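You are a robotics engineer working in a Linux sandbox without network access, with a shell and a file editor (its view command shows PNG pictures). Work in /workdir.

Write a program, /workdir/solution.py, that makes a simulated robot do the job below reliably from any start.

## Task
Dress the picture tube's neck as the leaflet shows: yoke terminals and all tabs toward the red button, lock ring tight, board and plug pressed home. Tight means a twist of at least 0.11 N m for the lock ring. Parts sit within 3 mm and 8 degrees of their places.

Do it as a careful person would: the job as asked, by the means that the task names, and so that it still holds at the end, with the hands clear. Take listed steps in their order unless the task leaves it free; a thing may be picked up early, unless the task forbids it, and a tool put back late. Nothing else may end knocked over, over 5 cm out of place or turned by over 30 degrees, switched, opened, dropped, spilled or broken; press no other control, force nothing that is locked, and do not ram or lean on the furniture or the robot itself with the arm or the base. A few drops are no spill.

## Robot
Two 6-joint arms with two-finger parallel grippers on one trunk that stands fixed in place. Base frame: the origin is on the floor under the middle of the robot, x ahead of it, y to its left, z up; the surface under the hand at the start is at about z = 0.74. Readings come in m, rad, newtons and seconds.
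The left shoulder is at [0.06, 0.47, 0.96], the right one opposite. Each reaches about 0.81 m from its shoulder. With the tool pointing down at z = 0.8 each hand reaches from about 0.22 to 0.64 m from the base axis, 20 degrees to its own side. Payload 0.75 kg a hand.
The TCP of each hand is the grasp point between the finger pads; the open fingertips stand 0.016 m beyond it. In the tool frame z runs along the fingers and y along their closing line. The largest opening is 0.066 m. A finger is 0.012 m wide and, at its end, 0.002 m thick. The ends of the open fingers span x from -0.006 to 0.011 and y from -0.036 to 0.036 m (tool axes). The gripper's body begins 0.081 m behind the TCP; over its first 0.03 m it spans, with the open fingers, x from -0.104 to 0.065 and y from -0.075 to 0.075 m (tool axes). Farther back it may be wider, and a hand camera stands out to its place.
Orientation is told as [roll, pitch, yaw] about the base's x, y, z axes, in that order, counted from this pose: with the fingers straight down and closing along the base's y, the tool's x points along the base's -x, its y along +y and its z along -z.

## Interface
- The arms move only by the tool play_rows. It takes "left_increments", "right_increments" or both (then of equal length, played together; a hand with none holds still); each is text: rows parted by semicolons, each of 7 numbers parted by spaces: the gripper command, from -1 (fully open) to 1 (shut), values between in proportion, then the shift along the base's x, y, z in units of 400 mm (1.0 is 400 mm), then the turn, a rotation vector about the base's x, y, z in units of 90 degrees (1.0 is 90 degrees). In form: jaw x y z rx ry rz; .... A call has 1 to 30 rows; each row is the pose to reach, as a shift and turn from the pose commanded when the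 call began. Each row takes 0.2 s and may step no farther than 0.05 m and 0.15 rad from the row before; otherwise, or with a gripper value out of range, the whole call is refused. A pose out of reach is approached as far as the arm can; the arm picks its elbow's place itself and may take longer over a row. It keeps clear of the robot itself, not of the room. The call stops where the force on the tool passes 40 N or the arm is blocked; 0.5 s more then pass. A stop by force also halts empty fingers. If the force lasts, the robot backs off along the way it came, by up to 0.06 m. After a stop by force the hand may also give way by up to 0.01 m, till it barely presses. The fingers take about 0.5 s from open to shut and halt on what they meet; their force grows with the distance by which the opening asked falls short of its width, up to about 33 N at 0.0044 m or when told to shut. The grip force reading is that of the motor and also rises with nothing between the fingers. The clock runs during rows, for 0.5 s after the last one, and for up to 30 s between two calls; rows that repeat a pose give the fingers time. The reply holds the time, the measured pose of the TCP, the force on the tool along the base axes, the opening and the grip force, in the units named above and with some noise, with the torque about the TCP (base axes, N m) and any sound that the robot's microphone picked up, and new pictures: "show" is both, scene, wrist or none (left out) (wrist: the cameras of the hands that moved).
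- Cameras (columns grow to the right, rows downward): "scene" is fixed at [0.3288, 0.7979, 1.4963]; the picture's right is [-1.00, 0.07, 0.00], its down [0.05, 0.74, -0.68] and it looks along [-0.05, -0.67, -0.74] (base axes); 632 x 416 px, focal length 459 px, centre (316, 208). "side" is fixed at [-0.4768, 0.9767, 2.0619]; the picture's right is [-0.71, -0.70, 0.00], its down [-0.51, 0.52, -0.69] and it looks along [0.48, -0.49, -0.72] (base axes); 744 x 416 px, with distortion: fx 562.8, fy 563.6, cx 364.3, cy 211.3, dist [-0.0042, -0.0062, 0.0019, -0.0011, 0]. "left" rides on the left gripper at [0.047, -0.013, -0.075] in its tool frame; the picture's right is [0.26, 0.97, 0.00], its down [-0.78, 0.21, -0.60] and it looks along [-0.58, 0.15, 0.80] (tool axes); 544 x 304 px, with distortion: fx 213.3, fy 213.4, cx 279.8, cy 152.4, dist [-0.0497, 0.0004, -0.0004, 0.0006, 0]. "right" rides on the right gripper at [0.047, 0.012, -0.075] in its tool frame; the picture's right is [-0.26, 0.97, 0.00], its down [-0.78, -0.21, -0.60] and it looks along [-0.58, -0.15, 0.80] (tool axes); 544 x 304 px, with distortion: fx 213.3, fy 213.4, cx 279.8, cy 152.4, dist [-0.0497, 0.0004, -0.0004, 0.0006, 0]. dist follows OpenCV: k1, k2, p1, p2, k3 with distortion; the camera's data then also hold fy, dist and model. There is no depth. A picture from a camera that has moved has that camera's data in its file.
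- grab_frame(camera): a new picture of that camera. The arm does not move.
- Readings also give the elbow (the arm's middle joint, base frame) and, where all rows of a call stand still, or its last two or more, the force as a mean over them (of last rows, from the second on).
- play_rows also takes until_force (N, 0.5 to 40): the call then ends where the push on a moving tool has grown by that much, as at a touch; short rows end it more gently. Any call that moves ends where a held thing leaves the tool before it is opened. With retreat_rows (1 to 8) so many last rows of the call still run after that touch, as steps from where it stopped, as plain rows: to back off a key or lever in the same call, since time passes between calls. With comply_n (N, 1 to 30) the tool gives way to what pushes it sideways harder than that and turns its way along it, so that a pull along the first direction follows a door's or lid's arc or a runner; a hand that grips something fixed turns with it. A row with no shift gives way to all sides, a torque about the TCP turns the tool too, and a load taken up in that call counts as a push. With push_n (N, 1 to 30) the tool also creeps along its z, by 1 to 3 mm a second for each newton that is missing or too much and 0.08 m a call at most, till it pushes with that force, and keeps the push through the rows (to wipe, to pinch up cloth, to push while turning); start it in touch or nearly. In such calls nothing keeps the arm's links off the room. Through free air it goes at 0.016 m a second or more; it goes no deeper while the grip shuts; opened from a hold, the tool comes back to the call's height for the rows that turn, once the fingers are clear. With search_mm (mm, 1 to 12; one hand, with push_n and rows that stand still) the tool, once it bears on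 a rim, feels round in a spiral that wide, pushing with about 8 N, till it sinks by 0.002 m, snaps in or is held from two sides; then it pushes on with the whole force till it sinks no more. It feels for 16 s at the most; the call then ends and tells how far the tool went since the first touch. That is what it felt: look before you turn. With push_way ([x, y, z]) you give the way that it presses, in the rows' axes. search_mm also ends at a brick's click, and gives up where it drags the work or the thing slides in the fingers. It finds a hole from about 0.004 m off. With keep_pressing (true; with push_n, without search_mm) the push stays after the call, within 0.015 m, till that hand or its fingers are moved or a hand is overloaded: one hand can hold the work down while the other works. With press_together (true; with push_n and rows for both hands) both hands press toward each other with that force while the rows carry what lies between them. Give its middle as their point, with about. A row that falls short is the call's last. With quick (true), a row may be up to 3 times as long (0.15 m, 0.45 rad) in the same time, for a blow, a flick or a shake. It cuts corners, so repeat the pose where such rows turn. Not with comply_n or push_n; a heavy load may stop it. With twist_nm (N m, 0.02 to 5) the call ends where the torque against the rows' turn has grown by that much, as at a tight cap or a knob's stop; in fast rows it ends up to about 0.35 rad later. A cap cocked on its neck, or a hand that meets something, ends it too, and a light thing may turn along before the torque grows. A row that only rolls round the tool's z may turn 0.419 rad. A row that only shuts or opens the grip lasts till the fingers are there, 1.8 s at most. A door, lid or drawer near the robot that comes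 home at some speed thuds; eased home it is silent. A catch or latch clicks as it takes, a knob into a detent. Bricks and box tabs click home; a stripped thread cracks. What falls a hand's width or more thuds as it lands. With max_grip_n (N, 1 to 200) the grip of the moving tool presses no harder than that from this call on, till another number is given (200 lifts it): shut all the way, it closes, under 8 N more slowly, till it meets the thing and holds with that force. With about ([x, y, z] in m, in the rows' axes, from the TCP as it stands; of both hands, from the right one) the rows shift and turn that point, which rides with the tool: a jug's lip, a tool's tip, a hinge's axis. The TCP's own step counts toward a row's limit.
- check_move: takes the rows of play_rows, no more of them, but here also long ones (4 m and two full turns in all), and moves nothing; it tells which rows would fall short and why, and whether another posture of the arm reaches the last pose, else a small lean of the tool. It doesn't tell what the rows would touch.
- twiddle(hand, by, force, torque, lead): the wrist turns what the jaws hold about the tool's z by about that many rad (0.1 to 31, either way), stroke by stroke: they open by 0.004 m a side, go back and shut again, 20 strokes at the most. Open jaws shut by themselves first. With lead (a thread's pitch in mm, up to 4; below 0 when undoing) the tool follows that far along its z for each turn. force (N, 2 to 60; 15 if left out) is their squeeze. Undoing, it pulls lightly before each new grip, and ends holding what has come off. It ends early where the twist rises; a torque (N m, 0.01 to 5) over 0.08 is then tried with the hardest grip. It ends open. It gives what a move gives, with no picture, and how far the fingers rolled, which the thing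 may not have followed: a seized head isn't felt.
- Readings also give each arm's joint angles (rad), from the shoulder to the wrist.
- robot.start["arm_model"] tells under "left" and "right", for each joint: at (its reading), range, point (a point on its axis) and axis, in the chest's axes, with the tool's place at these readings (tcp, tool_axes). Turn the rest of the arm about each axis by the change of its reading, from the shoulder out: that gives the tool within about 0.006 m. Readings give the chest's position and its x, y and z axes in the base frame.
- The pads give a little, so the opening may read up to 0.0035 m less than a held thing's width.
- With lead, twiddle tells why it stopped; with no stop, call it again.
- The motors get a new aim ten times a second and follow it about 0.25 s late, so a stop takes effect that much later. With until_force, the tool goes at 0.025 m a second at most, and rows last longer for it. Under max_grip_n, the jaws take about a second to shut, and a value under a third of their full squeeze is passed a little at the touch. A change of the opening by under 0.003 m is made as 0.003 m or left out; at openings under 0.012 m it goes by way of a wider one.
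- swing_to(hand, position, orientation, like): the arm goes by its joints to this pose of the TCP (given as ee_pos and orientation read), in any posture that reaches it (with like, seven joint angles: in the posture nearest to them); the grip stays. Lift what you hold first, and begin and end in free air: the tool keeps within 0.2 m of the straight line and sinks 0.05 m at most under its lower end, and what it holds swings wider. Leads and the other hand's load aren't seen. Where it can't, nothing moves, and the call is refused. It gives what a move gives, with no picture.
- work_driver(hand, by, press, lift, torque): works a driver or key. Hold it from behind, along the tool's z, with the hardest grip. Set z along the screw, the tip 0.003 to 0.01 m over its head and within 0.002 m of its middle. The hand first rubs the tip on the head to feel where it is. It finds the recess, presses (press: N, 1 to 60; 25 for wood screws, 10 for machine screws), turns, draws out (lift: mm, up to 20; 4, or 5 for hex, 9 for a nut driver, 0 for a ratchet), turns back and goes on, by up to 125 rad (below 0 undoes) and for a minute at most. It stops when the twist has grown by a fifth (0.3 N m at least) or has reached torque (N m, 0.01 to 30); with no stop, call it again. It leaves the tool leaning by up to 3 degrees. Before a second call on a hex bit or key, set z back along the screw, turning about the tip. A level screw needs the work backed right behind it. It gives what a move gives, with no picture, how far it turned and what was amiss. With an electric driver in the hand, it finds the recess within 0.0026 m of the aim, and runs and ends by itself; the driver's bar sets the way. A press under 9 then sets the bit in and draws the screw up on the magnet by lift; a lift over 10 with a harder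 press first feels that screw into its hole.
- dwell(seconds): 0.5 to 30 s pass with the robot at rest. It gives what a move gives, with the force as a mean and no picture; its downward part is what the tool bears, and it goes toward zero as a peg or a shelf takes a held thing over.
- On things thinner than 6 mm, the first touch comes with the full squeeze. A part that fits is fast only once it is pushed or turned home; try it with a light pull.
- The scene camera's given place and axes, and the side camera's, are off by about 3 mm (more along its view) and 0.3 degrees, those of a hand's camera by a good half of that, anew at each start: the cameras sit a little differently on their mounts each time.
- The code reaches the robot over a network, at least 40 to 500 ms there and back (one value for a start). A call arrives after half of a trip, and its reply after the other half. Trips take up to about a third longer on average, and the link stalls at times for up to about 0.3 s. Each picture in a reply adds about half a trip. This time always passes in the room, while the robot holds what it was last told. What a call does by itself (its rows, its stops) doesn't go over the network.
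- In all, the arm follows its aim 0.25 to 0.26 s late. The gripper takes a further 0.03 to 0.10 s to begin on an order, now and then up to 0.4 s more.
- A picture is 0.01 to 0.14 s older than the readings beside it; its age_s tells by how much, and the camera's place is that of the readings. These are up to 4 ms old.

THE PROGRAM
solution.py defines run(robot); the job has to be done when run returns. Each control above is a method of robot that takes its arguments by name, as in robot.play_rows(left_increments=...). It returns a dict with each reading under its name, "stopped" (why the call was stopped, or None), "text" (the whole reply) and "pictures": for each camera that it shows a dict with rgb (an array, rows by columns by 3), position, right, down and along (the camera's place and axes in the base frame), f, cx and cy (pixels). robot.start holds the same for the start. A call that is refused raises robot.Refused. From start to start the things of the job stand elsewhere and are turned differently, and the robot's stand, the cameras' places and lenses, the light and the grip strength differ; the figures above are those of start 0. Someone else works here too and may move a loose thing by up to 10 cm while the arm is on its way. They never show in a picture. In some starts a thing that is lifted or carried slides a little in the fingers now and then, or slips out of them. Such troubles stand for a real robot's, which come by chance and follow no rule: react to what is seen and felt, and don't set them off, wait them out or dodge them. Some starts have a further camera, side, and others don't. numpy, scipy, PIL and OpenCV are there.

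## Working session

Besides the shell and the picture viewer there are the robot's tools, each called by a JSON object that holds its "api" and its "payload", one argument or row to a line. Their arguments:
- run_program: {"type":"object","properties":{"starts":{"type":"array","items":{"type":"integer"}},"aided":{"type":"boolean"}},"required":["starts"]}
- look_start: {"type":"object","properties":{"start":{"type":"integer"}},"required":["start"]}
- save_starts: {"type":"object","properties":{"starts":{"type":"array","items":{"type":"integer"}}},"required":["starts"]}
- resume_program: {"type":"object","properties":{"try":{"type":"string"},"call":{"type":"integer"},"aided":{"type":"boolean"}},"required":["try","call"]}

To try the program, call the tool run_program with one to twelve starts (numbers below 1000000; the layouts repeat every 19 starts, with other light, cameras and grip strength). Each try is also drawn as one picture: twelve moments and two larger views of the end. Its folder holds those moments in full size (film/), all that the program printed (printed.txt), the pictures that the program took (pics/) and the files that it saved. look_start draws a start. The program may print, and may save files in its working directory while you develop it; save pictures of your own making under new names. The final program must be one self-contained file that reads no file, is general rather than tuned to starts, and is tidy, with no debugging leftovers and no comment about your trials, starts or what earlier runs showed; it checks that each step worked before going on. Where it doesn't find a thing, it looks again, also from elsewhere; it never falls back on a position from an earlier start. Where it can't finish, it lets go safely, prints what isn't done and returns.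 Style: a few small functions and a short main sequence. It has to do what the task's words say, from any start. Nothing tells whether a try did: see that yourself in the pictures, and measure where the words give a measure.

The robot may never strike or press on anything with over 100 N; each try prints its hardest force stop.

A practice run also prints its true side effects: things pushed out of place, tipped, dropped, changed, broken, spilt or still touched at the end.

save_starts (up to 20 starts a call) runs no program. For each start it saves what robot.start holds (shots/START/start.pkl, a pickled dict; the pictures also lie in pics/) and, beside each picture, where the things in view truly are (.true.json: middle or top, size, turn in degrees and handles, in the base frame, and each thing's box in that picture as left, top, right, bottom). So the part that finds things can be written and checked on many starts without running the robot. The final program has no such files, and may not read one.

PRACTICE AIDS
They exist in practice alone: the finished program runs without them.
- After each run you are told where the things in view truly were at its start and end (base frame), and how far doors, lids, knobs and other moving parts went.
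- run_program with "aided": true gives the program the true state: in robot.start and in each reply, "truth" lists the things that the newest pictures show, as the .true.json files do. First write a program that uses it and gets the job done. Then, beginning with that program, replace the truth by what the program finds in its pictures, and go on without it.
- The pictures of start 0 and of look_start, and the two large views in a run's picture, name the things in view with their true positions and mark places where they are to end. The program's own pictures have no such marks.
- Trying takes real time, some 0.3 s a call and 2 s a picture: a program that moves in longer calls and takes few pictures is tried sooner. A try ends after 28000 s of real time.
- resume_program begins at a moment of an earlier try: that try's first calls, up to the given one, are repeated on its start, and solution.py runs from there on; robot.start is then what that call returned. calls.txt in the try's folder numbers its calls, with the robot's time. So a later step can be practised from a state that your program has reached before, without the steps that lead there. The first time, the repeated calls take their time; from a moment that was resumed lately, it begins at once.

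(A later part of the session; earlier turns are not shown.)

```bash
cd /workdir && cat src/10_geom.py src/15_shapes.py src/20_arm.py
```

```text
import functools
import itertools
from dataclasses import dataclass, field

import cv2
import numpy as np
from scipy import ndimage
from scipy.spatial import ConvexHull
from scipy.spatial.transform import Rotation

MM = 0.001
DEG = np.pi / 180
X, Y, Z = np.eye(3)
SKEW = np.array([np.cross(np.eye(3), axis).ravel() for axis in (X, Y, Z)])
inverse = np.linalg.inv


class Trouble(Exception):
    """A step did not work out."""


class Lost(Exception):
    """A thing is not to be found, so the job cannot go on."""


class BadGrip(Trouble):
    """The held part has to be laid down and taken anew."""


# ---------------------------------------------------------------- geometry
# Poses are 4 x 4 matrices. Most helpers also take whole stacks of their arguments.

def length(vector):
    return np.sqrt(np.square(vector).sum(-1))


def unit(vector):
    return vector / (length(vector)[..., None] + 1e-12)


def wrap(angle, period=2 * np.pi):
    return (angle + period / 2) % period - period / 2


def ramp(value, zero, one):
    return np.clip((value - zero) / (one - zero), 0, 1)


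def rot(vector):
    """Rotation matrix of a rotation vector."""
    vector = np.asarray(vector, float)
    angle = length(vector)[..., None, None] + 1e-12
    skew = (vector @ SKEW).reshape(*vector.shape, 3) / angle
    return np.eye(3) + np.sin(angle) * skew + (1 - np.cos(angle)) * skew @ skew


def turn(axis, angle):
    return rot(np.multiply.outer(angle, axis))


def frame(origin=(0, 0, 0), axes=np.eye(3)):
    pose = np.zeros(np.broadcast_shapes(np.shape(origin)[:-1], np.shape(axes)[:-2]) + (4, 4))
    pose[..., :3, :3], pose[..., :3, 3], pose[..., 3, 3] = axes, origin, 1
    return pose


def spot(pose):
    return pose[..., :3, 3]


def upright(origin, yaw=0.0):
    return frame(origin, turn(Z, yaw))


def apply(pose, points):
    return points @ np.swapaxes(pose[..., :3, :3], -1, -2) + spot(pose)[..., None, :]


def shifted(pose, shift):
    return frame(spot(pose) + shift, pose[..., :3, :3])


def nudge(change):
    """The pose given by six numbers: a shift and a rotation vector."""
    return frame(change[..., :3], rot(change[..., 3:6]))


def offset(a, b):
    """The six numbers that lead from pose a to pose b, in a's axes."""
    step = inverse(a) @ b
    turned = Rotation.from_matrix(step[..., :3, :3].reshape(-1, 3, 3)).as_rotvec()
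    return np.concatenate([spot(step), turned.reshape(spot(step).shape)], -1)


def gap(a, b):
    """Distance and angle between two poses."""
    step = offset(a, b)
    return length(step[..., :3]), length(step[..., 3:])


def heading(pose):
    return np.arctan2(pose[..., 1, 0], pose[..., 0, 0])


def angle_between(a, b):
    return np.arccos(np.clip((a * b).sum(-1), -1, 1))


def slant(pose):
    """Angle between a pose's z axis and the vertical."""
    return angle_between(pose[..., :3, 2], Z)


def hand_axes(yaw, lean=0.0):
    """Tool axes with the fingers down, then leant so that they point along the yaw."""
    return turn(Z, yaw) @ turn(Y, np.pi - lean)


def linearise(function, count):
    """Value and derivatives at zero of a function of count numbers."""
    values = function(np.eye(count + 1, count, -1) * 1e-5)
    return values[0], np.moveaxis(values[1:] - values[0], 0, -1) / 1e-5


# ---------------------------------------------------------------- shapes (sizes in millimetres)

class Pipe:
    """An upright cylinder, hollow if it has a bore. Edges are measured only where their rounding is given."""

    def __init__(self, colour, radius, bore, heights, rounding=None):
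        self.colour, self.rounding = colour, rounding
        self.radius, self.bore = radius * MM, bore * MM
        self.low, self.high = np.array(heights) * MM
        self.points = np.concatenate([self.circle(self.radius, z, 6 * MM)
                                      for z in np.linspace(self.low, self.high, 2 + int((self.high - self.low) / 0.015))])

    @staticmethod
    def circle(radius, z, spacing):
        angles = np.linspace(0, 2 * np.pi, int(2 * np.pi * radius / spacing) + 4, endpoint=False)
        return np.column_stack([radius * np.cos(angles), radius * np.sin(angles), np.full(len(angles), z)])

    @staticmethod
    def within(radius, origin, rays):
        a, b = np.square(rays[:, :2]).sum(1) + 1e-12, rays[:, :2] @ origin[:2]
        square = b * b - a * (origin[:2] @ origin[:2] - radius ** 2)
        root = np.where(square > 0, np.sqrt(abs(square)), -np.inf)
        return (-b - root) / a, (-b + root) / a

    def hit(self, origin, rays):
        """How far along each ray the solid begins."""
        ends = np.array([[self.low - origin[2]], [self.high - origin[2]]]) / (rays[:, 2] + 1e-12)
        enter, leave = self.within(self.radius, origin, rays)
        near, far = np.maximum(ends.min(0), enter), np.minimum(ends.max(0), leave)
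        if self.bore:
            enter, leave = self.within(self.bore, origin, rays)
            near = np.where((enter < near) & (near < leave), leave, near)
        return np.where((0 < near) & (near < far), near, np.inf)

    def distance(self, points):
        r = length(points[:, :2])
        across = np.maximum(r - self.radius, self.bore - r if self.bore else -1)
        along = np.maximum(self.low - points[:, 2], points[:, 2] - self.high)
        return np.where((across > 0) & (along > 0), np.hypot(across, along), np.maximum(across, along))

    def edges(self, eye, spacing):
        """Points on the rims and on the outline as seen from eye, each with the edge's direction."""
        for radius, z in itertools.product({self.radius, self.bore} - {0}, (self.low, self.high)):
            points = self.circle(radius, z, spacing)
            yield points, unit(np.cross(Z, points))
        if length(eye[:2]) > self.radius:
            heights = np.arange(self.low + spacing, self.high - spacing, spacing)
            for side in (-1, 1):
                angle = np.arctan2(eye[1], eye[0]) + side * np.arccos(self.radius / length(eye[:2]))
                yield turn(Z, angle)[:, 0] * self.radius + np.outer(heights, Z), np.tile(Z, (len(heights), 1))


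class Block:
    """A box, or a tapered one if its far end has other sides."""

    def __init__(self, colour, xs, ys, heights, rounding=None, far=None, spacing=12):
        self.colour, self.rounding = colour, rounding
        self.low, self.high = np.array(sorted(heights)) * MM
        ends = zip(((xs, ys), far or (xs, ys)), heights)
        self.corners = np.array([[[(x, y, z) for y in end[1]] for x in end[0]] for end, z in ends]) * MM
        self.planes = np.unique(ConvexHull(self.corners.reshape(-1, 3)).equations.round(9), axis=0)
        points = self.corners
        for axis in range(3):
            count = min(2 + int(length(np.diff(self.corners, axis=axis)).max() / MM / spacing), 12)
            points = np.linspace(points.take(0, axis), points.take(1, axis), count, axis=axis)
        points = points.reshape(-1, 3)
        self.points = points[self.distance(points) > -0.1 * MM]

    def hit(self, origin, rays):
        """How far along each ray the solid begins."""
        rate = self.planes[:, :3] @ rays.T + 1e-12
        crossing = -(self.planes @ np.append(origin, 1))[:, None] / rate
        near, far = np.where(rate < 0, crossing, 0).max(0), np.where(rate > 0, crossing, np.inf).min(0)
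        return np.where((0 < near) & (near < far), near, np.inf)

    def distance(self, points):
        return (self.planes[:, :3] @ points.T + self.planes[:, 3:]).max(0)

    def edges(self, eye, spacing):
        """Points on the edges, each with the edge's direction."""
        for axis in range(3):
            for a, b in zip(*(self.corners.take(end, axis).reshape(4, 3) for end in (0, 1))):
                points = np.linspace(a, b, 2 + int(length(b - a) / spacing))[1:-1]
                yield points, np.tile(unit(b - a), (len(points), 1))


class Shape:
    """Solids that belong together. The origin is under the middle; tabs and terminals point along x."""

    def __init__(self, *solids, period=2 * np.pi, level=None):
        self.solids, self.period = solids, period
        self.points = np.concatenate([solid.points for solid in solids])
        self.height = self.points[:, 2].max()
        self.level = self.height if level is None else level * MM
        self.size = length(self.points).max()
        self.radius = length(self.points[:, :2]).max()
        self.colours = sorted({solid.colour for solid in solids} - {"any", "shade"})

    def distance(self, pose, points):
        local = apply(inverse(pose), points)
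        return np.min([solid.distance(local) for solid in self.solids], axis=0)


def cast(rays, placed):
    """Depth and colour of what rays from the origin meet first among (shape, pose) pairs."""
    depth, colour = np.full(len(rays), np.inf), np.full(len(rays), "any", "U8")
    for shape, pose in placed:
        origin, local = spot(inverse(pose)), rays @ pose[:3, :3]
        for solid in shape.solids:
            hit = solid.hit(origin, local)
            nearer = hit < depth
            depth[nearer], colour[nearer] = hit[nearer], solid.colour
    return depth, colour


def plus_minus(*halves):
    return [(-half, half) for half in halves]


def magnet(colour):
    return Shape(Pipe(colour, 23, 15.3, (0, 4), 1.6), Block(colour, (21, 33), (-5, 5), (0.5, 3.1), 1.2))


@functools.cache
def finger_pair(opening, margin):
    inner = opening / 2 - margin
    return Shape(*(Block("any", (-2 - margin, 8 + margin), (side * inner, side * (inner + 2 + 2 * margin)),
                         (16 + margin, -56), far=((-33 - margin, 34 + margin), (side * (inner + 5), side * (inner + 29))),
                         spacing=7) for side in (-1, 1)))


def fingers(opening, margin=0):
    """The fingers in the tool frame."""
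    return finger_pair(round(opening / MM), margin)


ROUND = 0.0
SHAPES = {
    "cushion": Shape(Pipe("black", 28, 19.3, (0, 6), 3), period=ROUND),
    "yoke": Shape(Pipe("cream", 15.1, 13, (38, 86), 4), Pipe("cream", 13.5, 11.6, (38, 86), 0),
                  Pipe("shade", 12, 0, (38, 72)), Pipe("cream", 23.1, 0, (33.5, 37.8), 1),
                  Block("cream", (22.2, 32.9), (-10.7, 10.7), (11.3, 29.8), 0.5), Pipe("copper", 29.1, 0, (0, 10), 1),
                  Pipe("copper", 25.5, 0, (0, 21)), Pipe("any", 21.5, 0, (21, 34)), level=45),
    "red ring": magnet("red"), "blue ring": magnet("blue"), "yellow ring": magnet("yellow"),
    "spacer": Shape(Pipe("grey", 21.2, 15.5, (0, 3), 1.4), period=ROUND),
    "lock ring": Shape(Pipe("white", 21, 15.2, (10.5, 12), 1.4), Pipe("any", 21, 15.2, (0, 10.5)), period=ROUND),
    "board": Shape(Block("green", *plus_minus(23, 23), (13, 14.8), 0.5),
                   Block("dark", *plus_minus(6, 10), (14.8, 24.7), 1.5),
                   Block("any", *plus_minus(8, 10), (0, 13)), period=np.pi, level=15),
    "plug": Shape(Block("orange", *plus_minus(6, 10), (0, 16), 1.2),
                  *(Block("brass", (-1.2, 1.2), (y - 1.2, y + 1.2), (-7.5, 0), 1.2) for y in (-5, 5)),
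                  period=np.pi, level=8),
    "holder": Shape(Block("wood", *plus_minus(11, 15), (0, 10), 1), period=np.pi),
    "tube": Shape(Block("wood", *plus_minus(76, 92), (2, 8), 4), Block("felt", *plus_minus(71, 87), (0, 9)),
                  Block("slate", *plus_minus(52, 68), (8, 28), far=plus_minus(65, 82)),
                  Block("slate", *plus_minus(65, 82), (28, 68), far=plus_minus(28, 28)),
                  Block("red", (40, 53), (-7, 7), (50, 59)),
                  Pipe("glass", 30, 0, (68.5, 69.7), 0), Pipe("glass", 15, 0, (69.7, 80)),
                  Pipe("glass", 11.5, 0, (69.7, 174), 5), Block("dark", *plus_minus(4.9, 7.1), (174, 185), 2), level=10),
}
SOLDER_PADS = np.array([(x, y, 14.8) for x, y in
                        ((-18, 14.5), (20, 8), (-13, 9.5), (-17, -8.5), (-14.5, 17.5), (21, -10.5))]) * MM
REST = Shape(Block("any", *plus_minus(29, 6.5), (-8, 0)))
PLATFORM = Shape(Block("any", (-300, 195), (-800, 800), (700, 835), spacing=999))
LEAFLET = Shape(Block("any", (128, 335), (-215, 215), (0, 270), far=((320, 335), (-215, 215)), spacing=999))
JOB_BOARD = Shape(Block("any", (-200, 330), (-360, 360), (-20, 0), spacing=999))
HAND = Shape(Block("any", (-26, 26), (-79, 79), (-96, -74)), Block("any", (37, 58), (-22, 22), (-88, -66)),
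             Block("any", (-42, 24), (-36, 36), (-135, -82)), Block("any", (-116, -42), (-36, 36), (-138, -94)),
             Pipe("any", 44, 0, (-230, -135)))

# ---------------------------------------------------------------- the arms

JOINTS = [0, 1, 3, 4, 5, 6]
OPEN = 0.066
FINGERTIP = np.array([3, 0, 16]) * MM
# Spread of the reading errors: joint zeros, sag of three joints, base shift, camera mount.
ERROR_SPREAD = np.array([12, 15, 15, 40, 50, 40, 8, 6, 3, 12, 12, 12, 1.5, 1.5, 1.5, 3, 3, 3]) * MM
# Torque (N m) on each joint from the upper arm, the forearm and the hand when they stick out level.
GRAVITY = np.array([[0, 6.9, 0, 0, 0, 0], [0, 4.1, 4.1, 0, 0, 0], [0, 0.8, 0.8, 0, 0.8, 0]])
COMPLIANCE = 0.0027  # rad for each N m
FRICTION = np.array([4, 2, 2, 2.3, 2.5, 6.5]) * MM
NEGLIGIBLE = np.array([0.8, 0.8, 1, 1.5, 1.5, 4]) * MM


def camera_pose(picture):
    axes = np.column_stack([picture["right"], picture["down"], picture["along"]])
    return frame(picture["position"], Rotation.from_matrix(axes).as_matrix())


class Kinematics:
    """Where one arm is at given joint readings, allowing for the errors of those readings."""

    def __init__(self, start, name):
        model = start["arm_model"][name]
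        points = np.array(model["point"])[JOINTS]
        upper = points[2] - points[1]
        self.name, self.side = name, np.sign(model["axis"][0][2])
        self.shoulder = points[1] + start["chest position"]
        self.upper, self.fore, self.hand = length(np.array([upper, points[4] - points[2], model["tcp"] - points[4]]))
        self.crank = np.arctan2(upper @ turn(Z, self.side * model["at"][0])[:, 0], upper[2]) - model["at"][1]
        self.limits = np.array(model["range"])[JOINTS].T
        self.errors = np.zeros(len(ERROR_SPREAD))
        tool = self.forward(np.array(start[name + "_joint angles"])[JOINTS])
        self.mount = inverse(tool) @ camera_pose(start["pictures"][name])

    def links(self, q):
        """Elbow, wrist and tool axes at joint angles q."""
        q = np.moveaxis(q, -1, 0)
        swivel = turn(Z, self.side * q[0])
        elbow = self.shoulder + self.upper * (swivel @ turn(Y, q[1] + self.crank))[..., 2]
        forearm = swivel @ turn(Y, q[1] + q[2])
        axes = forearm @ turn(Z, self.side * q[3]) @ turn(Y, q[4]) @ turn(Z, self.side * q[5])
        return elbow, elbow + self.fore * forearm[..., 2], axes

    def forward(self, q):
        _, wrist, axes = self.links(q)
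        return frame(wrist + self.hand * axes[..., 2], axes)

    def backward(self, pose, roll):
        """Joint angles for a tool pose, with the elbow up and the forearm's roll nearest to the given one."""
        w = np.moveaxis(spot(pose) - self.hand * pose[..., :3, 2] - self.shoulder, -1, 0)
        cosine = (np.square(w).sum(0) - self.upper ** 2 - self.fore ** 2) / (2 * self.upper * self.fore)
        bend, bearing = np.arccos(np.clip(cosine, -1, 1)), np.arctan2(w[1], w[0])
        rise = np.arctan2(np.hypot(w[0], w[1]), w[2]) - np.arctan2(self.fore * np.sin(bend), self.upper + self.fore * cosine)
        m = turn(Y, -rise - bend) @ turn(Z, -bearing) @ pose[..., :3, :3]
        flip = np.where(np.cos(self.side * np.arctan2(m[..., 1, 2], m[..., 0, 2]) - roll) < 0, -1, 1)
        return np.stack([self.side * bearing, rise - self.crank, bend + self.crank,
                         self.side * np.arctan2(flip * m[..., 1, 2], flip * m[..., 0, 2]),
                         flip * np.arccos(np.clip(m[..., 2, 2], -1, 1)),
                         self.side * np.arctan2(flip * m[..., 2, 1], -flip * m[..., 2, 0])], -1)

    def levers(self, q):
        """How far the upper arm, the forearm and the hand stick out, as shares of their lengths."""
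        return np.sin(q @ np.array([[0, 0, 0], [1, 1, 1], [0, 1, 1], [0, 0, 0], [0, 0, 1], [0, 0, 0]]) + self.crank * X)

    def offsets(self, q, errors):
        return errors[..., :6] + (errors[..., 6:9] * self.levers(q)) @ np.eye(6)[[1, 2, 4]]

    def tool_at(self, q, errors=None):
        """Where the tool truly is when the joints read q."""
        errors = self.errors if errors is None else errors
        return shifted(self.forward(q + self.offsets(q, errors)), errors[..., 9:12])

    def camera_at(self, q, errors=None):
        errors = self.errors if errors is None else errors
        return self.tool_at(q, errors) @ self.mount @ nudge(errors[..., 12:])

    def joints_for(self, pose, roll=0.0):
        """The readings at which the tool is truly at the pose."""
        q = self.backward(shifted(pose, -self.errors[9:12]), roll)
        return q - self.offsets(q - self.errors[:6], self.errors)

    def room(self, q):
        """How far (rad) joint angles are from their limits and from a stretched or folded elbow."""
        limits = np.minimum(q - self.limits[0], self.limits[1] - q).min(-1)
        return np.minimum(limits, np.minimum((q[..., 2] - self.crank - 0.16) / 2, 2.85 - q[..., 2]))


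class Arm(Kinematics):
    """One arm in motion. It aims past its goal by the sag and the friction of its joints, and learns both."""

    def __init__(self, robot, name):
        super().__init__(robot.start, name)
        self.robot, self.jaw, self.snapped = robot, -1.0, False
        self.read(robot.start)
        self.aim, self.looks, self.tints = self.q, [], []
        self.lag, self.friction = np.zeros(6), FRICTION.copy()
        self.held, self.grip = None, frame()

    @property
    def pose(self):
        return self.tool_at(self.q)

    @property
    def eye(self):
        """The camera's pose in the tool frame."""
        return self.mount @ nudge(self.errors[12:])

    def read(self, reply):
        self.reply = reply
        self.q = np.array(reply[self.name + "_joint angles"])[JOINTS]
        self.width = reply[self.name + "_gripper_width"]
        self.snapped |= any(word in (reply.get("heard") or "") for word in ("snap", "click"))
        return not reply["stopped"]

    def aims(self, q, way):
        """What to command so that joints which move this way (1, -1, or 0 at rest) come to q."""
        load = self.levers(q) @ GRAVITY
        return q + self.lag - COMPLIANCE * load + way * (self.friction + COMPLIANCE / 2 * abs(load))

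    def pressing(self, q, newtons):
        """What to command so that the fingertips at q press straight down on what is under them."""
        levers = -linearise(lambda step: spot(self.forward(q + step) @ frame(FINGERTIP * Z))[:, 2], 6)[1]
        return self.aims(q, np.clip(levers / 0.05, -1, 1)) + COMPLIANCE * newtons * levers

    def play(self, aims, **options):
        start, poses = self.forward(self.aim), self.forward(np.array(aims))
        turns = Rotation.from_matrix(poses[:, :3, :3] @ start[:3, :3].T).as_rotvec()
        rows = np.column_stack([np.full(len(poses), self.jaw), (spot(poses) - spot(start)) / 0.4, turns / (np.pi / 2)])
        text = ";".join(" ".join(f"{value:.6f}" for value in row) for row in rows)
        try:
            done = self.read(self.robot.play_rows(**{self.name + "_increments": text}, **options))
        except self.robot.Refused as refusal:
            raise Trouble(f"a move of the {self.name} arm was refused: {refusal}") from None
        self.aim = aims[-1] if done else self.aims(self.q, 0)
        return done

    def swing(self, q):
        """Go by the joints, through free air. Rows can do that too, but not by way of a straight wrist."""
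        aim = self.aims(q, np.sign(q - self.q) * (abs(q - self.q) > 0.02))
        pose = self.forward(aim)
        angles = Rotation.from_matrix(pose[:3, :3] @ hand_axes(0).T).as_euler("xyz")
        try:
            reply = self.robot.swing_to(hand=self.name, position=spot(pose).tolist(), orientation=angles.tolist(),
                                        like=np.insert(aim, 2, 0).tolist())
        except self.robot.Refused:
            path = np.linspace(self.q, q, 3 + int(abs(q - self.q).sum() / 0.07))[1:]
            straight = np.flatnonzero(abs(path[:, 4]) < 0.2)
            if not len(straight) and q[4] * self.q[4] > 0:
                return all(self.follow(part) for part in np.array_split(path, 1 + len(path) // 26))
            stops = [path[i] for i in (straight[0] - 1, straight[-1] + 1) if 0 < i < len(path) - 1] if len(straight) else []
            if not stops:
                raise Trouble(f"the {self.name} arm cannot swing on from here") from None
            return all(self.swing(stop) for stop in stops + [q])
        self.aim = aim
        return self.read(reply)

    def near(self, goal):
        """The joint readings for a pose close by."""
        return self.q + wrap(self.joints_for(goal, self.q[3]) - self.q)

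    def line(self, goal, step):
        """Joint readings along the straight way to a pose."""
        change = offset(self.pose, goal)
        count = min(int(max(length(change[:3]) / step, length(change[3:]) / 0.05)) + 1, 26)
        path = self.joints_for(self.pose @ nudge(np.linspace(change / count, change, count)), self.q[3])
        path += np.round((self.q - path[0]) / (2 * np.pi)) * 2 * np.pi
        if self.room(path).min() < -0.04 or abs(np.diff(path, axis=0, prepend=[self.q])).max() > 0.5:
            raise Trouble(f"the {self.name} arm cannot go straight on from here")
        return path

    def go(self, goal, step=10 * MM, **options):
        """Go straight to a pose."""
        return self.follow(self.line(goal, step), **options)

    def follow(self, path, free=True, **options):
        """Go by way of these joint readings. In free air the joints are then eased, so that they do not creep on."""
        last, way, aims = self.q, np.zeros(6), []
        for q in path:
            moved = abs(q - last) > NEGLIGIBLE
            way, last = np.where(moved, np.sign(q - last), way), np.where(moved, q, last)
            aims.append(self.aims(last, way))
        if not self.play(aims + aims[-1:] * 2 + [self.aims(last, 0)] * free, **options):
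            return False
        if free:
            short = np.clip(last - self.q, -12 * MM, 12 * MM) * abs(way)
            self.lag += 0.5 * short
            self.friction = np.clip(self.friction + 0.15 * short * way, FRICTION - 2 * MM, FRICTION + 5 * MM)
        return True

    def settle(self, goal, within=0.7 * MM):
        """Go to a pose and correct till the readings agree with it."""
        for attempt in range(8):
            distance, angle = gap(self.pose, goal)
            if max(distance, angle * 0.06) < within * (1 + attempt / 8):
                return
            if not self.go(goal):
                raise Trouble(f"the {self.name} arm was stopped: {self.reply['stopped']}")
        if gap(self.pose, goal)[0] > within + 3 * MM:
            raise Trouble(f"the {self.name} arm does not get to its place")

    def wiggle(self, goal, radius):
        """Creep straight to a pose while the wrist goes round in small circles, so that a tight fit finds its way in."""
        for path in np.split(np.linspace(self.q, self.near(goal), 48), 2):
            phase = np.arange(24) * np.pi / 3
            size = radius / self.hand * np.minimum(np.minimum(np.arange(1, 25), np.arange(23, -1, -1)) / 2, 1)
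            path[:, 3] += size * np.sin(phase) / np.sin(path[:, 4])
            path[:, 4] += size * np.cos(phase)
            self.follow(path)

    def roll(self, angle):
        """Turn the last joint to this angle."""
        path = np.linspace(self.q, np.append(self.q[:5], angle), 2 + int(abs(angle - self.q[5]) / 0.13))[1:]
        for part in np.array_split(path, 1 + len(path) // 23):
            self.follow(part)

    def open_to(self, opening, newtons=200):
        self.jaw = float(np.clip(1 - 2 * opening / OPEN, -1, 1))
        self.play([self.aim] * 3, max_grip_n=newtons)

    def refine(self, given):
        """Sharpen the joint readings with a camera pose, which is free of their steps but has a bias of its own."""
        def tools(bias):
            true = frame(spot(cameras) + bias[:, None, :3], rot(bias[:, None, 3:6]) @ cameras[:, :3, :3])
            return true @ inverse(self.mount @ nudge(bias[:, None, 6:]))

        self.looks.append((self.forward(self.q), given))
        read, cameras = np.array(self.looks).swapaxes(0, 1)
        errors, slopes = linearise(lambda bias: offset(read, tools(bias)) * [5, 5, 5, 1, 1, 1], 12)
        bias = -np.linalg.lstsq(np.vstack([slopes.reshape(-1, 12), 0.7 * np.eye(6, 12)]),
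                                np.append(errors, np.zeros(6)), rcond=None)[0]
        self.q = self.q + wrap(self.backward(tools(bias[None])[0, -1], self.q[3]) - self.q)
        self.mount = self.mount @ nudge(bias[6:])

    def look(self):
        """A new picture from the hand's camera, with the fingers marked as hiding what is behind them."""
        picture = self.robot.grab_frame(camera=self.name)["pictures"][self.name]
        self.refine(camera_pose(picture))
        view = View(picture, self)
        view.hide(fingers(self.width, 2), inverse(self.eye))
        return view
```

```bash
cd /workdir && cat src/30_vision.py src/40_map.py
```

```text
# ---------------------------------------------------------------- seeing

# Colours are told by the logarithms of red / green, of green / blue and of the brightness.
# Hues: angle, its spread, least strength. Greys: least and most brightness, least red / green, most strength.
HUES = {"red": (8, 20, 0.6), "orange": (54, 14, 0.8), "yellow": (84, 13, 0.8), "green": (135, 25, 0.5),
        "blue": (-132, 25, 0.42), "wood": (66, 20, 0.4), "brass": (70, 20, 0.33), "copper": (38, 20, 0.3),
        "felt": (115, 30, 0.25)}
GREYS = {"black": (0, 4.25, -0.1, 0.15), "dark": (0, 4.0, -1, 0.3), "slate": (3.4, 4.45, -0.09, 0.15),
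         "grey": (3.9, 5.15, -0.09, 0.15), "glass": (4.35, 6, -0.13, 0.17), "cream": (4.4, 6, -0.07, 0.26),
         "white": (4.4, 6, -0.1, 0.2), "shade": (0, 4.15, -1, 0.45)}
MAT_COLOUR = np.array([96, 102, 98])
EDGE_NOISE = 0.6


def tones(rgb):
    red, green, blue = np.moveaxis(np.log(rgb + 6), -1, 0)
    return red - green - 0.12, green - blue - 0.12, (red + green + blue) / 3


def likeness(rgb, colour):
    """How well colours match a named one, from 0 to 1."""
    a, b, light = tones(rgb)
    if colour in HUES:
        hue, spread, least = HUES[colour]
        off = abs(wrap(np.arctan2(b, a) - hue * DEG)) / DEG
        return ramp(off, spread * 1.4, spread * 0.7) * ramp(np.hypot(a, b), least * 0.75, least * 1.15)
    if colour in GREYS:
        low, high, warm, most = GREYS[colour]
        bright = ramp(light, 4.3, 5.25) if colour == "white" else ramp(np.minimum(light - low, high - light), -0.15, 0.15)
        return bright * ramp(a, warm - 0.035, warm + 0.035) * ramp(np.hypot(a, b), most + 0.05, most - 0.05)
    return 0 * light


def balanced(rgb, samples):
    """A picture scaled so that the job board has its usual colour. samples: the board's pixels in this camera so far."""
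    pixels = rgb[::9, ::9].reshape(-1, 3)
    a, b, light = tones(pixels)
    samples.append(pixels[(abs(a + 0.21) < 0.11) & (abs(b + 0.11) < 0.12) & (abs(light - 4.65) < 0.45)])
    pixels = np.concatenate(samples[:12])
    return rgb * (MAT_COLOUR / np.median(pixels, 0)).astype(np.float32) if len(pixels) > 50 else rgb


class View:
    """A picture with its lens. Points and poses given to it are in the camera's frame."""

    def __init__(self, picture, arm=None):
        self.arm, self.q = arm, arm and arm.q
        self.pose = arm.camera_at(self.q) if arm else camera_pose(picture)
        self.focal = np.array([picture["f"], picture.get("fy", picture["f"])])
        self.centre = np.array([picture["cx"], picture["cy"]])
        self.lens = picture.get("dist", np.zeros(5))
        rgb = balanced(cv2.GaussianBlur(picture["rgb"].astype(np.float32), (0, 0), 0.7), arm.tints if arm else [])
        self.image = np.dstack([rgb, np.ones(rgb.shape[:2], np.float32)])

    def hide(self, shape, pose):
        """Mark the part of the picture that a shape covers as unseen."""
        rows, columns = self.image.shape[:2]
        flat = (np.stack(np.meshgrid(np.arange(1, columns, 3), np.arange(1, rows, 3)), -1) - self.centre) / self.focal
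        straight = flat
        for _ in range(3):
            straight = flat / (1 + self.lens[0] * np.square(straight).sum(-1, keepdims=True))
        rays = np.dstack([straight, np.ones(flat.shape[:2])])
        free = np.isinf(cast(rays.reshape(-1, 3), [(shape, pose)])[0]).reshape(flat.shape[:2])
        self.image[..., 3] *= cv2.resize(free.astype(np.float32), (columns, rows))

    def project(self, points):
        flat = points[..., :2] / np.maximum(points[..., 2:], MM)
        k1, k2, p1, p2, k3 = self.lens
        r = np.minimum(np.square(flat).sum(-1, keepdims=True), 4)
        scale = 1 + r * (k1 + r * (k2 + r * k3)) + 2 * (flat @ [p2, p1])[..., None]
        return (flat * scale + r * [p2, p1]) * self.focal + self.centre

    def sample(self, pixels):
        """Colours at a grid of pixels, and whether they are seen."""
        values = cv2.remap(self.image, np.clip(pixels, -9, 9999).astype(np.float32), None, cv2.INTER_LINEAR)
        return values[..., :3], values[..., 3] > 0.9


def match(view, shape, guesses, plane, reach):
    """Slide each guess over a plane, up to reach either way: its best score by colours, and its pose there."""
    points = apply(guesses[::3], shape.points).reshape(-1, 3)
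    shadow = points * (spot(plane) @ plane[:3, 2] / (points @ plane[:3, 2]))[:, None]
    half = min(abs(apply(inverse(plane), shadow)).max(), 1.6 * shape.size) + 6 * MM
    cells = 18 if reach > half / 2 else 30
    step, rim, side = half / cells, int(reach / half * cells) + 1, 2 * cells + 1
    ticks = np.arange(-cells - rim, cells + rim + 1) * step
    grid = np.stack(np.meshgrid(ticks, ticks, indexing="ij"), -1) @ plane[:3, :2].T + spot(plane)
    rgb, seen = view.sample(view.project(grid))
    likes = {colour: likeness(rgb, colour) * seen for colour in shape.colours}
    if max(like.sum() for like in likes.values()) < 0.03 * side ** 2:
        return np.zeros(len(guesses)), guesses
    rays = grid[rim:-rim, rim:-rim].reshape(-1, 3)
    colours = np.array([cast(rays, [(shape, guess)])[1] for guess in guesses]).reshape(-1, side, side)
    scores, weights = 0.0, 1e-6
    for colour, like in likes.items():
        inside = colours == colour
        around = ndimage.maximum_filter(inside, (1, *[1 + 2 * (cells // 9)] * 2)) & ~inside
        within, beside = np.split(mean_under(like, seen, np.concatenate([inside, around])), 2, axis=1)
        weight = np.sqrt(inside.sum((1, 2)))
        scores, weights = scores + weight * (within - beside), weights + weight.mean()
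    places = np.column_stack(np.divmod(scores.argmax(0), 2 * rim + 1))
    return scores.max(0) / weights, shifted(guesses, (places - rim) * step @ plane[:3, :2].T)


def mean_under(values, seen, masks):
    """Mean of the seen values under each mask, for every place of the mask."""
    masks = masks.astype(np.float32)
    total, count = (np.array([cv2.matchTemplate(image.astype(np.float32), mask, cv2.TM_CCORR).ravel() for mask in masks]).T
                    for image in (values, seen))
    return total / np.maximum(count, 0.7 * masks.sum((1, 2)) + 1e-6)


def expected_edges(view, shape, pose, others):
    """Points of a shape where the colour should change. With each: whether it is on a lower rim, whether on a
    round solid, its pixel, the edge's normal there, and the colours before and after."""
    eye = spot(inverse(pose))
    rows = []
    for solid in (solid for solid in shape.solids if solid.rounding is not None):
        for points, along in solid.edges(eye, max(2.5 * length(eye - shape.level * Z) / view.focal[0], MM)):
            across = unit(np.cross(points - eye, along))
            square = np.where(along[:, 2] > 0.5, abs(across).sum(1) if isinstance(solid, Block) else 1,
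                              abs(across[:, 2]) + length(across[:, :2]))
            rows.append(np.column_stack([points, along, across, solid.rounding * MM * (square - 1),
                                         points[:, 2] < solid.low + 1e-6, np.full(len(points), isinstance(solid, Pipe))]))
    points, along, across, cut, lower, circular = np.hsplit(np.concatenate(rows), [3, 6, 9, 10, 11])
    reach = length(points - eye)
    (deep_a, a), (deep_b, b) = (cast(apply(pose, points + sign * across * reach[:, None] / view.focal[0]),
                                     [(shape, pose), *others]) for sign in (-0.4, 0.4))
    points = points + across * cut * np.clip(30 * (np.minimum(deep_a, 2) - np.minimum(deep_b, 2)), -1, 1)[:, None]
    pixels, ahead, aside = (view.project(apply(pose, points + 0.1 * MM * way)) for way in (0, along, across))
    normals = unit(ahead - pixels)[:, ::-1] * [-1, 1]
    normals *= np.sign(((aside - pixels) * normals).sum(1))[:, None]
    keep = (a != b) & (np.maximum(deep_a, deep_b) > 1 - MM / reach)
    keep &= view.sample(pixels[:, None] + normals[:, None] * np.array([[-3], [3]]))[1].all(1)
    return [values[keep] for values in (points, lower, circular, pixels, normals, a, b)]


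def find_edges(view, pixels, normals, before, after, width):
    """How far along each normal the one colour turns into the other, and whether it does."""
    ticks = np.arange(-width - 3, width + 3.1, 0.5)
    rgb, seen = view.sample(pixels[:, None] + normals[:, None] * ticks[:, None])
    profile = np.zeros(seen.shape)
    for colour in {*before, *after}:
        profile += likeness(rgb, colour) * (1.0 * (before == colour) - (after == colour))[:, None]
    total, middle = np.cumsum(profile, 1), np.arange(6, len(ticks) - 6)
    steps = (total[:, middle - 1] - total[:, middle - 6] - total[:, middle + 5] + total[:, middle]) / 5
    contrast = length(np.log(rgb[:, middle - 3] + 6) - np.log(rgb[:, middle + 3] + 6))
    steps += 0.3 * ramp(contrast, 0.1, 0.7) - 0.15 * abs(ticks[middle]) / width
    steps *= seen[:, middle - 4] & seen[:, middle + 4]
    rough = ticks[middle[steps.argmax(1)]]
    fine = rough
    for _ in range(2):
        rgb = view.sample(pixels[:, None] + normals[:, None] * (fine[:, None] + np.arange(-2.5, 2.6, 0.5))[..., None])[0]
        change = rgb[:, :1] - rgb[:, -1:]
        share = np.clip(((rgb - rgb[:, -1:]) * change).sum(2) / (np.square(change).sum(2) + 1e-6), 0, 1)
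        fine = fine - 2.5 + (share[:, 1:] + share[:, :-1]).sum(1) / 4
    return fine, (steps.max(1) > 0.35) & (abs(fine - rough) < 1.8) & (length(change[:, 0]) > 9)


@dataclass
class Sighting:
    """A pose in a camera's frame. For a nudge of it, base + slope @ nudge is the misfit to the picture."""
    arm: "Arm"
    q: np.ndarray
    pose: np.ndarray
    base: np.ndarray
    slope: np.ndarray
    count: int  # edge points that the picture bears out
    share: float  # the same as a share of those that should show

    def misfit(self, view, pose):
        """The misfit for a pose in the base frame."""
        return self.base + offset(view.pose @ self.pose, pose) @ self.slope.T


def fit(view, shape, guess, spread, pivot, others=(), widths=(5, 3, 2)):
    """Fit a shape's edges to the picture. spread: how far off the guess may be, in the pivot's frame on the shape."""
    state, spread = np.zeros(8), np.append(spread, [0.3, 0.6])

    def placed(change):
        return guess @ pivot @ nudge(change) @ inverse(pivot)

    def misfit(poses, extras):
        """Edges look a little swollen, and dark lower rims a little high: two extra unknowns."""
        local = np.where(circular, points @ turn(Z, heading(inverse(pose) @ poses)), points)
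        model = view.project(apply(poses, local + lower * MM * Z * (0.5 + extras[:, 1, None, None])))
        return ((model - pixels) * normals).sum(-1) + extras[:, :1] * outward

    for width in widths:
        pose = placed(state)
        points, lower, circular, pixels, normals, before, after = expected_edges(view, shape, pose, others)
        if len(points) < 12:
            return None
        shift, found = find_edges(view, pixels, normals, before, after, width)
        if found.sum() < 10:
            return None
        outward = (1.0 * np.isin(before, shape.colours) - np.isin(after, shape.colours))[found]
        pixels = pixels + normals * shift[:, None]
        points, lower, circular, pixels, normals = (v[found] for v in (points, lower, circular, pixels, normals))
        for scale in (width / 2, width / 3, width / 5):
            errors, slopes = linearise(lambda step: misfit(placed(state + step), (state + step)[:, 6:]), 8)
            weights = 1 / np.hypot(1, errors / scale) / EDGE_NOISE
            state -= np.linalg.lstsq(np.vstack([slopes * weights[:, None], np.diag(1 / spread)]),
                                     np.append(errors * weights, state / spread), rcond=None)[0]
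    best = placed(state)
    errors, slopes = linearise(lambda step: misfit(best @ nudge(step[:, 2:]), state[6:] + step[:, :2]), 8)
    prior = np.column_stack([np.eye(2, 8), state[6:]]) / spread[6:, None]
    root = np.linalg.qr(np.vstack([np.column_stack([slopes, errors]) * weights[:, None], prior]), "r")[2:8, 2:]
    count = (abs(errors) < 0.9).sum()
    return Sighting(view.arm, view.q, best, *blurred(root, best, points.mean(0)), count, count / len(found))


def blurred(root, pose, middle):
    """Base and slope of a fit, weakened by what the camera's pose and the shape round the middle may be off."""
    ray = middle - spot(inverse(pose))
    doubt = np.diag([(0.15 * MM + 0.001 * length(ray)) ** 2] * 3 + [(0.8 * DEG) ** 2] * 3)
    doubt[:3, :3] += np.outer(ray, ray) * 0.008 ** 2
    slope = np.hstack([root[:, :3], root[:, 3:6] + root[:, :3] @ (middle @ SKEW).reshape(3, 3)])
    root = np.linalg.solve(np.linalg.cholesky(np.eye(6) + slope @ doubt @ slope.T), root)
    return root[:, 6], root[:, :6]


def pads_seen(view, pose):
    """How much lighter than its surroundings the board is where its solder pads would be. They tell its ends apart."""
    points = SOLDER_PADS[:, None] + 3 * MM * np.array([0 * X, X, Y, -X, -Y])
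    rgb, seen = view.sample(view.project(apply(inverse(view.pose) @ pose, points)))
    return np.mean(tones(rgb)[2] @ [1, -0.25, -0.25, -0.25, -0.25] * seen.all(1))


def share_seen(view, shape, pose, others):
    """How much of a shape, posed in the base frame, is near enough, in the picture and not behind other things."""
    points = apply(inverse(view.pose) @ pose, shape.points[::1 + len(shape.points) // 60])
    if view.arm and length(points).min() > 0.38:
        return 0.0
    return np.mean(view.sample(view.project(points)[None])[1][0] & (cast(points, others)[0] > 0.97))

# ---------------------------------------------------------------- where things are

MAT = 0.748
LEVELS = MAT + np.array([0, 8, -8]) * MM  # the job board, the rests on it, the table beside it
FLAT = np.array([60 * MM, 60 * MM, 0.2 * MM, 0.2 * DEG, 0.2 * DEG, 1.0])
LOOSE = np.array([60 * MM, 60 * MM, 8 * MM, 15 * DEG, 15 * DEG, 1.0])


def lying(name):
    """How a thing lies on a spot at the origin."""
    return frame((-8 * MM, 0, 6 * MM), turn(Y, np.pi / 2)) if name == "plug" else frame()


@functools.cache
def attitudes(name):
    """Rotations that cover all the ways in which a thing could lie. Rings look the same upside down."""
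    shape, step = SHAPES[name], 22.5 * DEG
    return np.array([turn(Z, toward) @ turn(Y, tip) @ turn(Z, spin)
                     for tip in np.arange(5 if shape.height < 13 * MM else 9) * step
                     for toward in np.linspace(0, 2 * np.pi, 1 + int(15.5 * np.sin(tip) + 0.01), endpoint=False)
                     for spin in np.arange(0, max(shape.period, step) - 1e-6, step)])


@dataclass(eq=False)
class Mark:
    """A thing at rest, seen in one picture or more. spread: how far it may be from the expected pose."""
    name: str
    pose: np.ndarray
    expected: np.ndarray
    spread: np.ndarray
    sightings: list = field(default_factory=list)
    votes: np.ndarray = 0.0  # how well the pictures so far agree with each way that it might be turned
    examined: bool = False  # whether close pictures have settled how it lies
    home: bool = False  # whether it has been screwed or pressed home

    @property
    def shape(self):
        return SHAPES[self.name]

    @property
    def middle(self):
        return spot(self.pose @ frame(self.shape.level * Z))

    def note(self, sighting):
        """Keep a sighting in place of any from the same spot, and only so many in all."""
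        kept = [s for s in self.sightings if s.arm is not sighting.arm or abs(s.q - sighting.q).max() > 0.04]
        self.sightings = kept[:8] + kept[8:][-8:] + [sighting]

    def reset(self, pose):
        """Start afresh at another pose."""
        self.pose, self.expected, self.sightings = pose, pose, []

    def seen_in(self, view):
        return any(sighting.q is view.q for sighting in self.sightings)

    def lay_flat(self):
        """Take the thing to lie flat from now on, if it nearly does on one of the known levels."""
        foot = self.pose @ inverse(lying(self.name))
        level = LEVELS[abs(LEVELS - foot[2, 3]).argmin()]
        if abs(level - foot[2, 3]) < 3.5 * MM and slant(foot) < 6 * DEG:
            self.expected, self.spread = upright([*foot[:2, 3], level], heading(foot)) @ lying(self.name), FLAT


def level_offset(mark, pose):
    """Like offset, but in level axes whichever way the thing lies."""
    level = frame(spot(mark.expected))
    return offset(level, pose @ inverse(mark.expected) @ level)


def sighting_misfits(arm, pairs):
    """Misfits of (mark, sighting) pairs, and their slopes along the arm's errors and the marks' nudges."""
    marks, seen, base, slope, q = map(np.array, zip(*[(mark.pose, s.pose, s.base, s.slope, s.q) for mark, s in pairs]))

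    def misfit(steps):
        cameras = arm.camera_at(q, arm.errors + steps[:, None, 6:])
        return base + (slope @ offset(cameras @ seen, marks @ nudge(steps[:, None]))[..., None])[..., 0]

    return linearise(misfit, 6 + len(arm.errors))


def adjust(arms, marks, rounds=2):
    """Find the poses of the marks and the arms' reading errors that explain all sightings best."""
    count = len(ERROR_SPREAD)
    slots = {mark: 2 * count + 6 * i + np.arange(6) for i, mark in enumerate(marks)}
    for _ in range(rounds):
        matrix, pull = np.zeros((2 * count + 6 * len(marks),) * 2), np.zeros(2 * count + 6 * len(marks))

        def add(columns, errors, slopes, weight=1.0):
            matrix[np.ix_(columns, columns)] += weight * slopes.T @ slopes
            pull[columns] += weight * slopes.T @ errors

        for mark in marks:
            add(slots[mark], *linearise(lambda step: level_offset(mark, mark.pose @ nudge(step)) / mark.spread, 6))
        for i, arm in enumerate(arms):
            own = i * count + np.arange(count)
            add(own, arm.errors / ERROR_SPREAD, np.diag(1 / ERROR_SPREAD))
            pairs = [(mark, s) for mark in marks for s in mark.sightings if s.arm is arm]
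            for (mark, _), errors, slopes in zip(pairs, *sighting_misfits(arm, pairs)) if pairs else ():
                add(np.append(slots[mark], own), errors, slopes, 1 / np.sqrt(1 + errors @ errors / 8))
        step = -np.linalg.solve(matrix, pull)
        for i, arm in enumerate(arms):
            arm.errors = arm.errors + step[i * count:(i + 1) * count]
        for mark in marks:
            mark.pose = mark.pose @ nudge(step[slots[mark]] * [1, 1, 1, 1, 1, mark.shape.period != ROUND])
```

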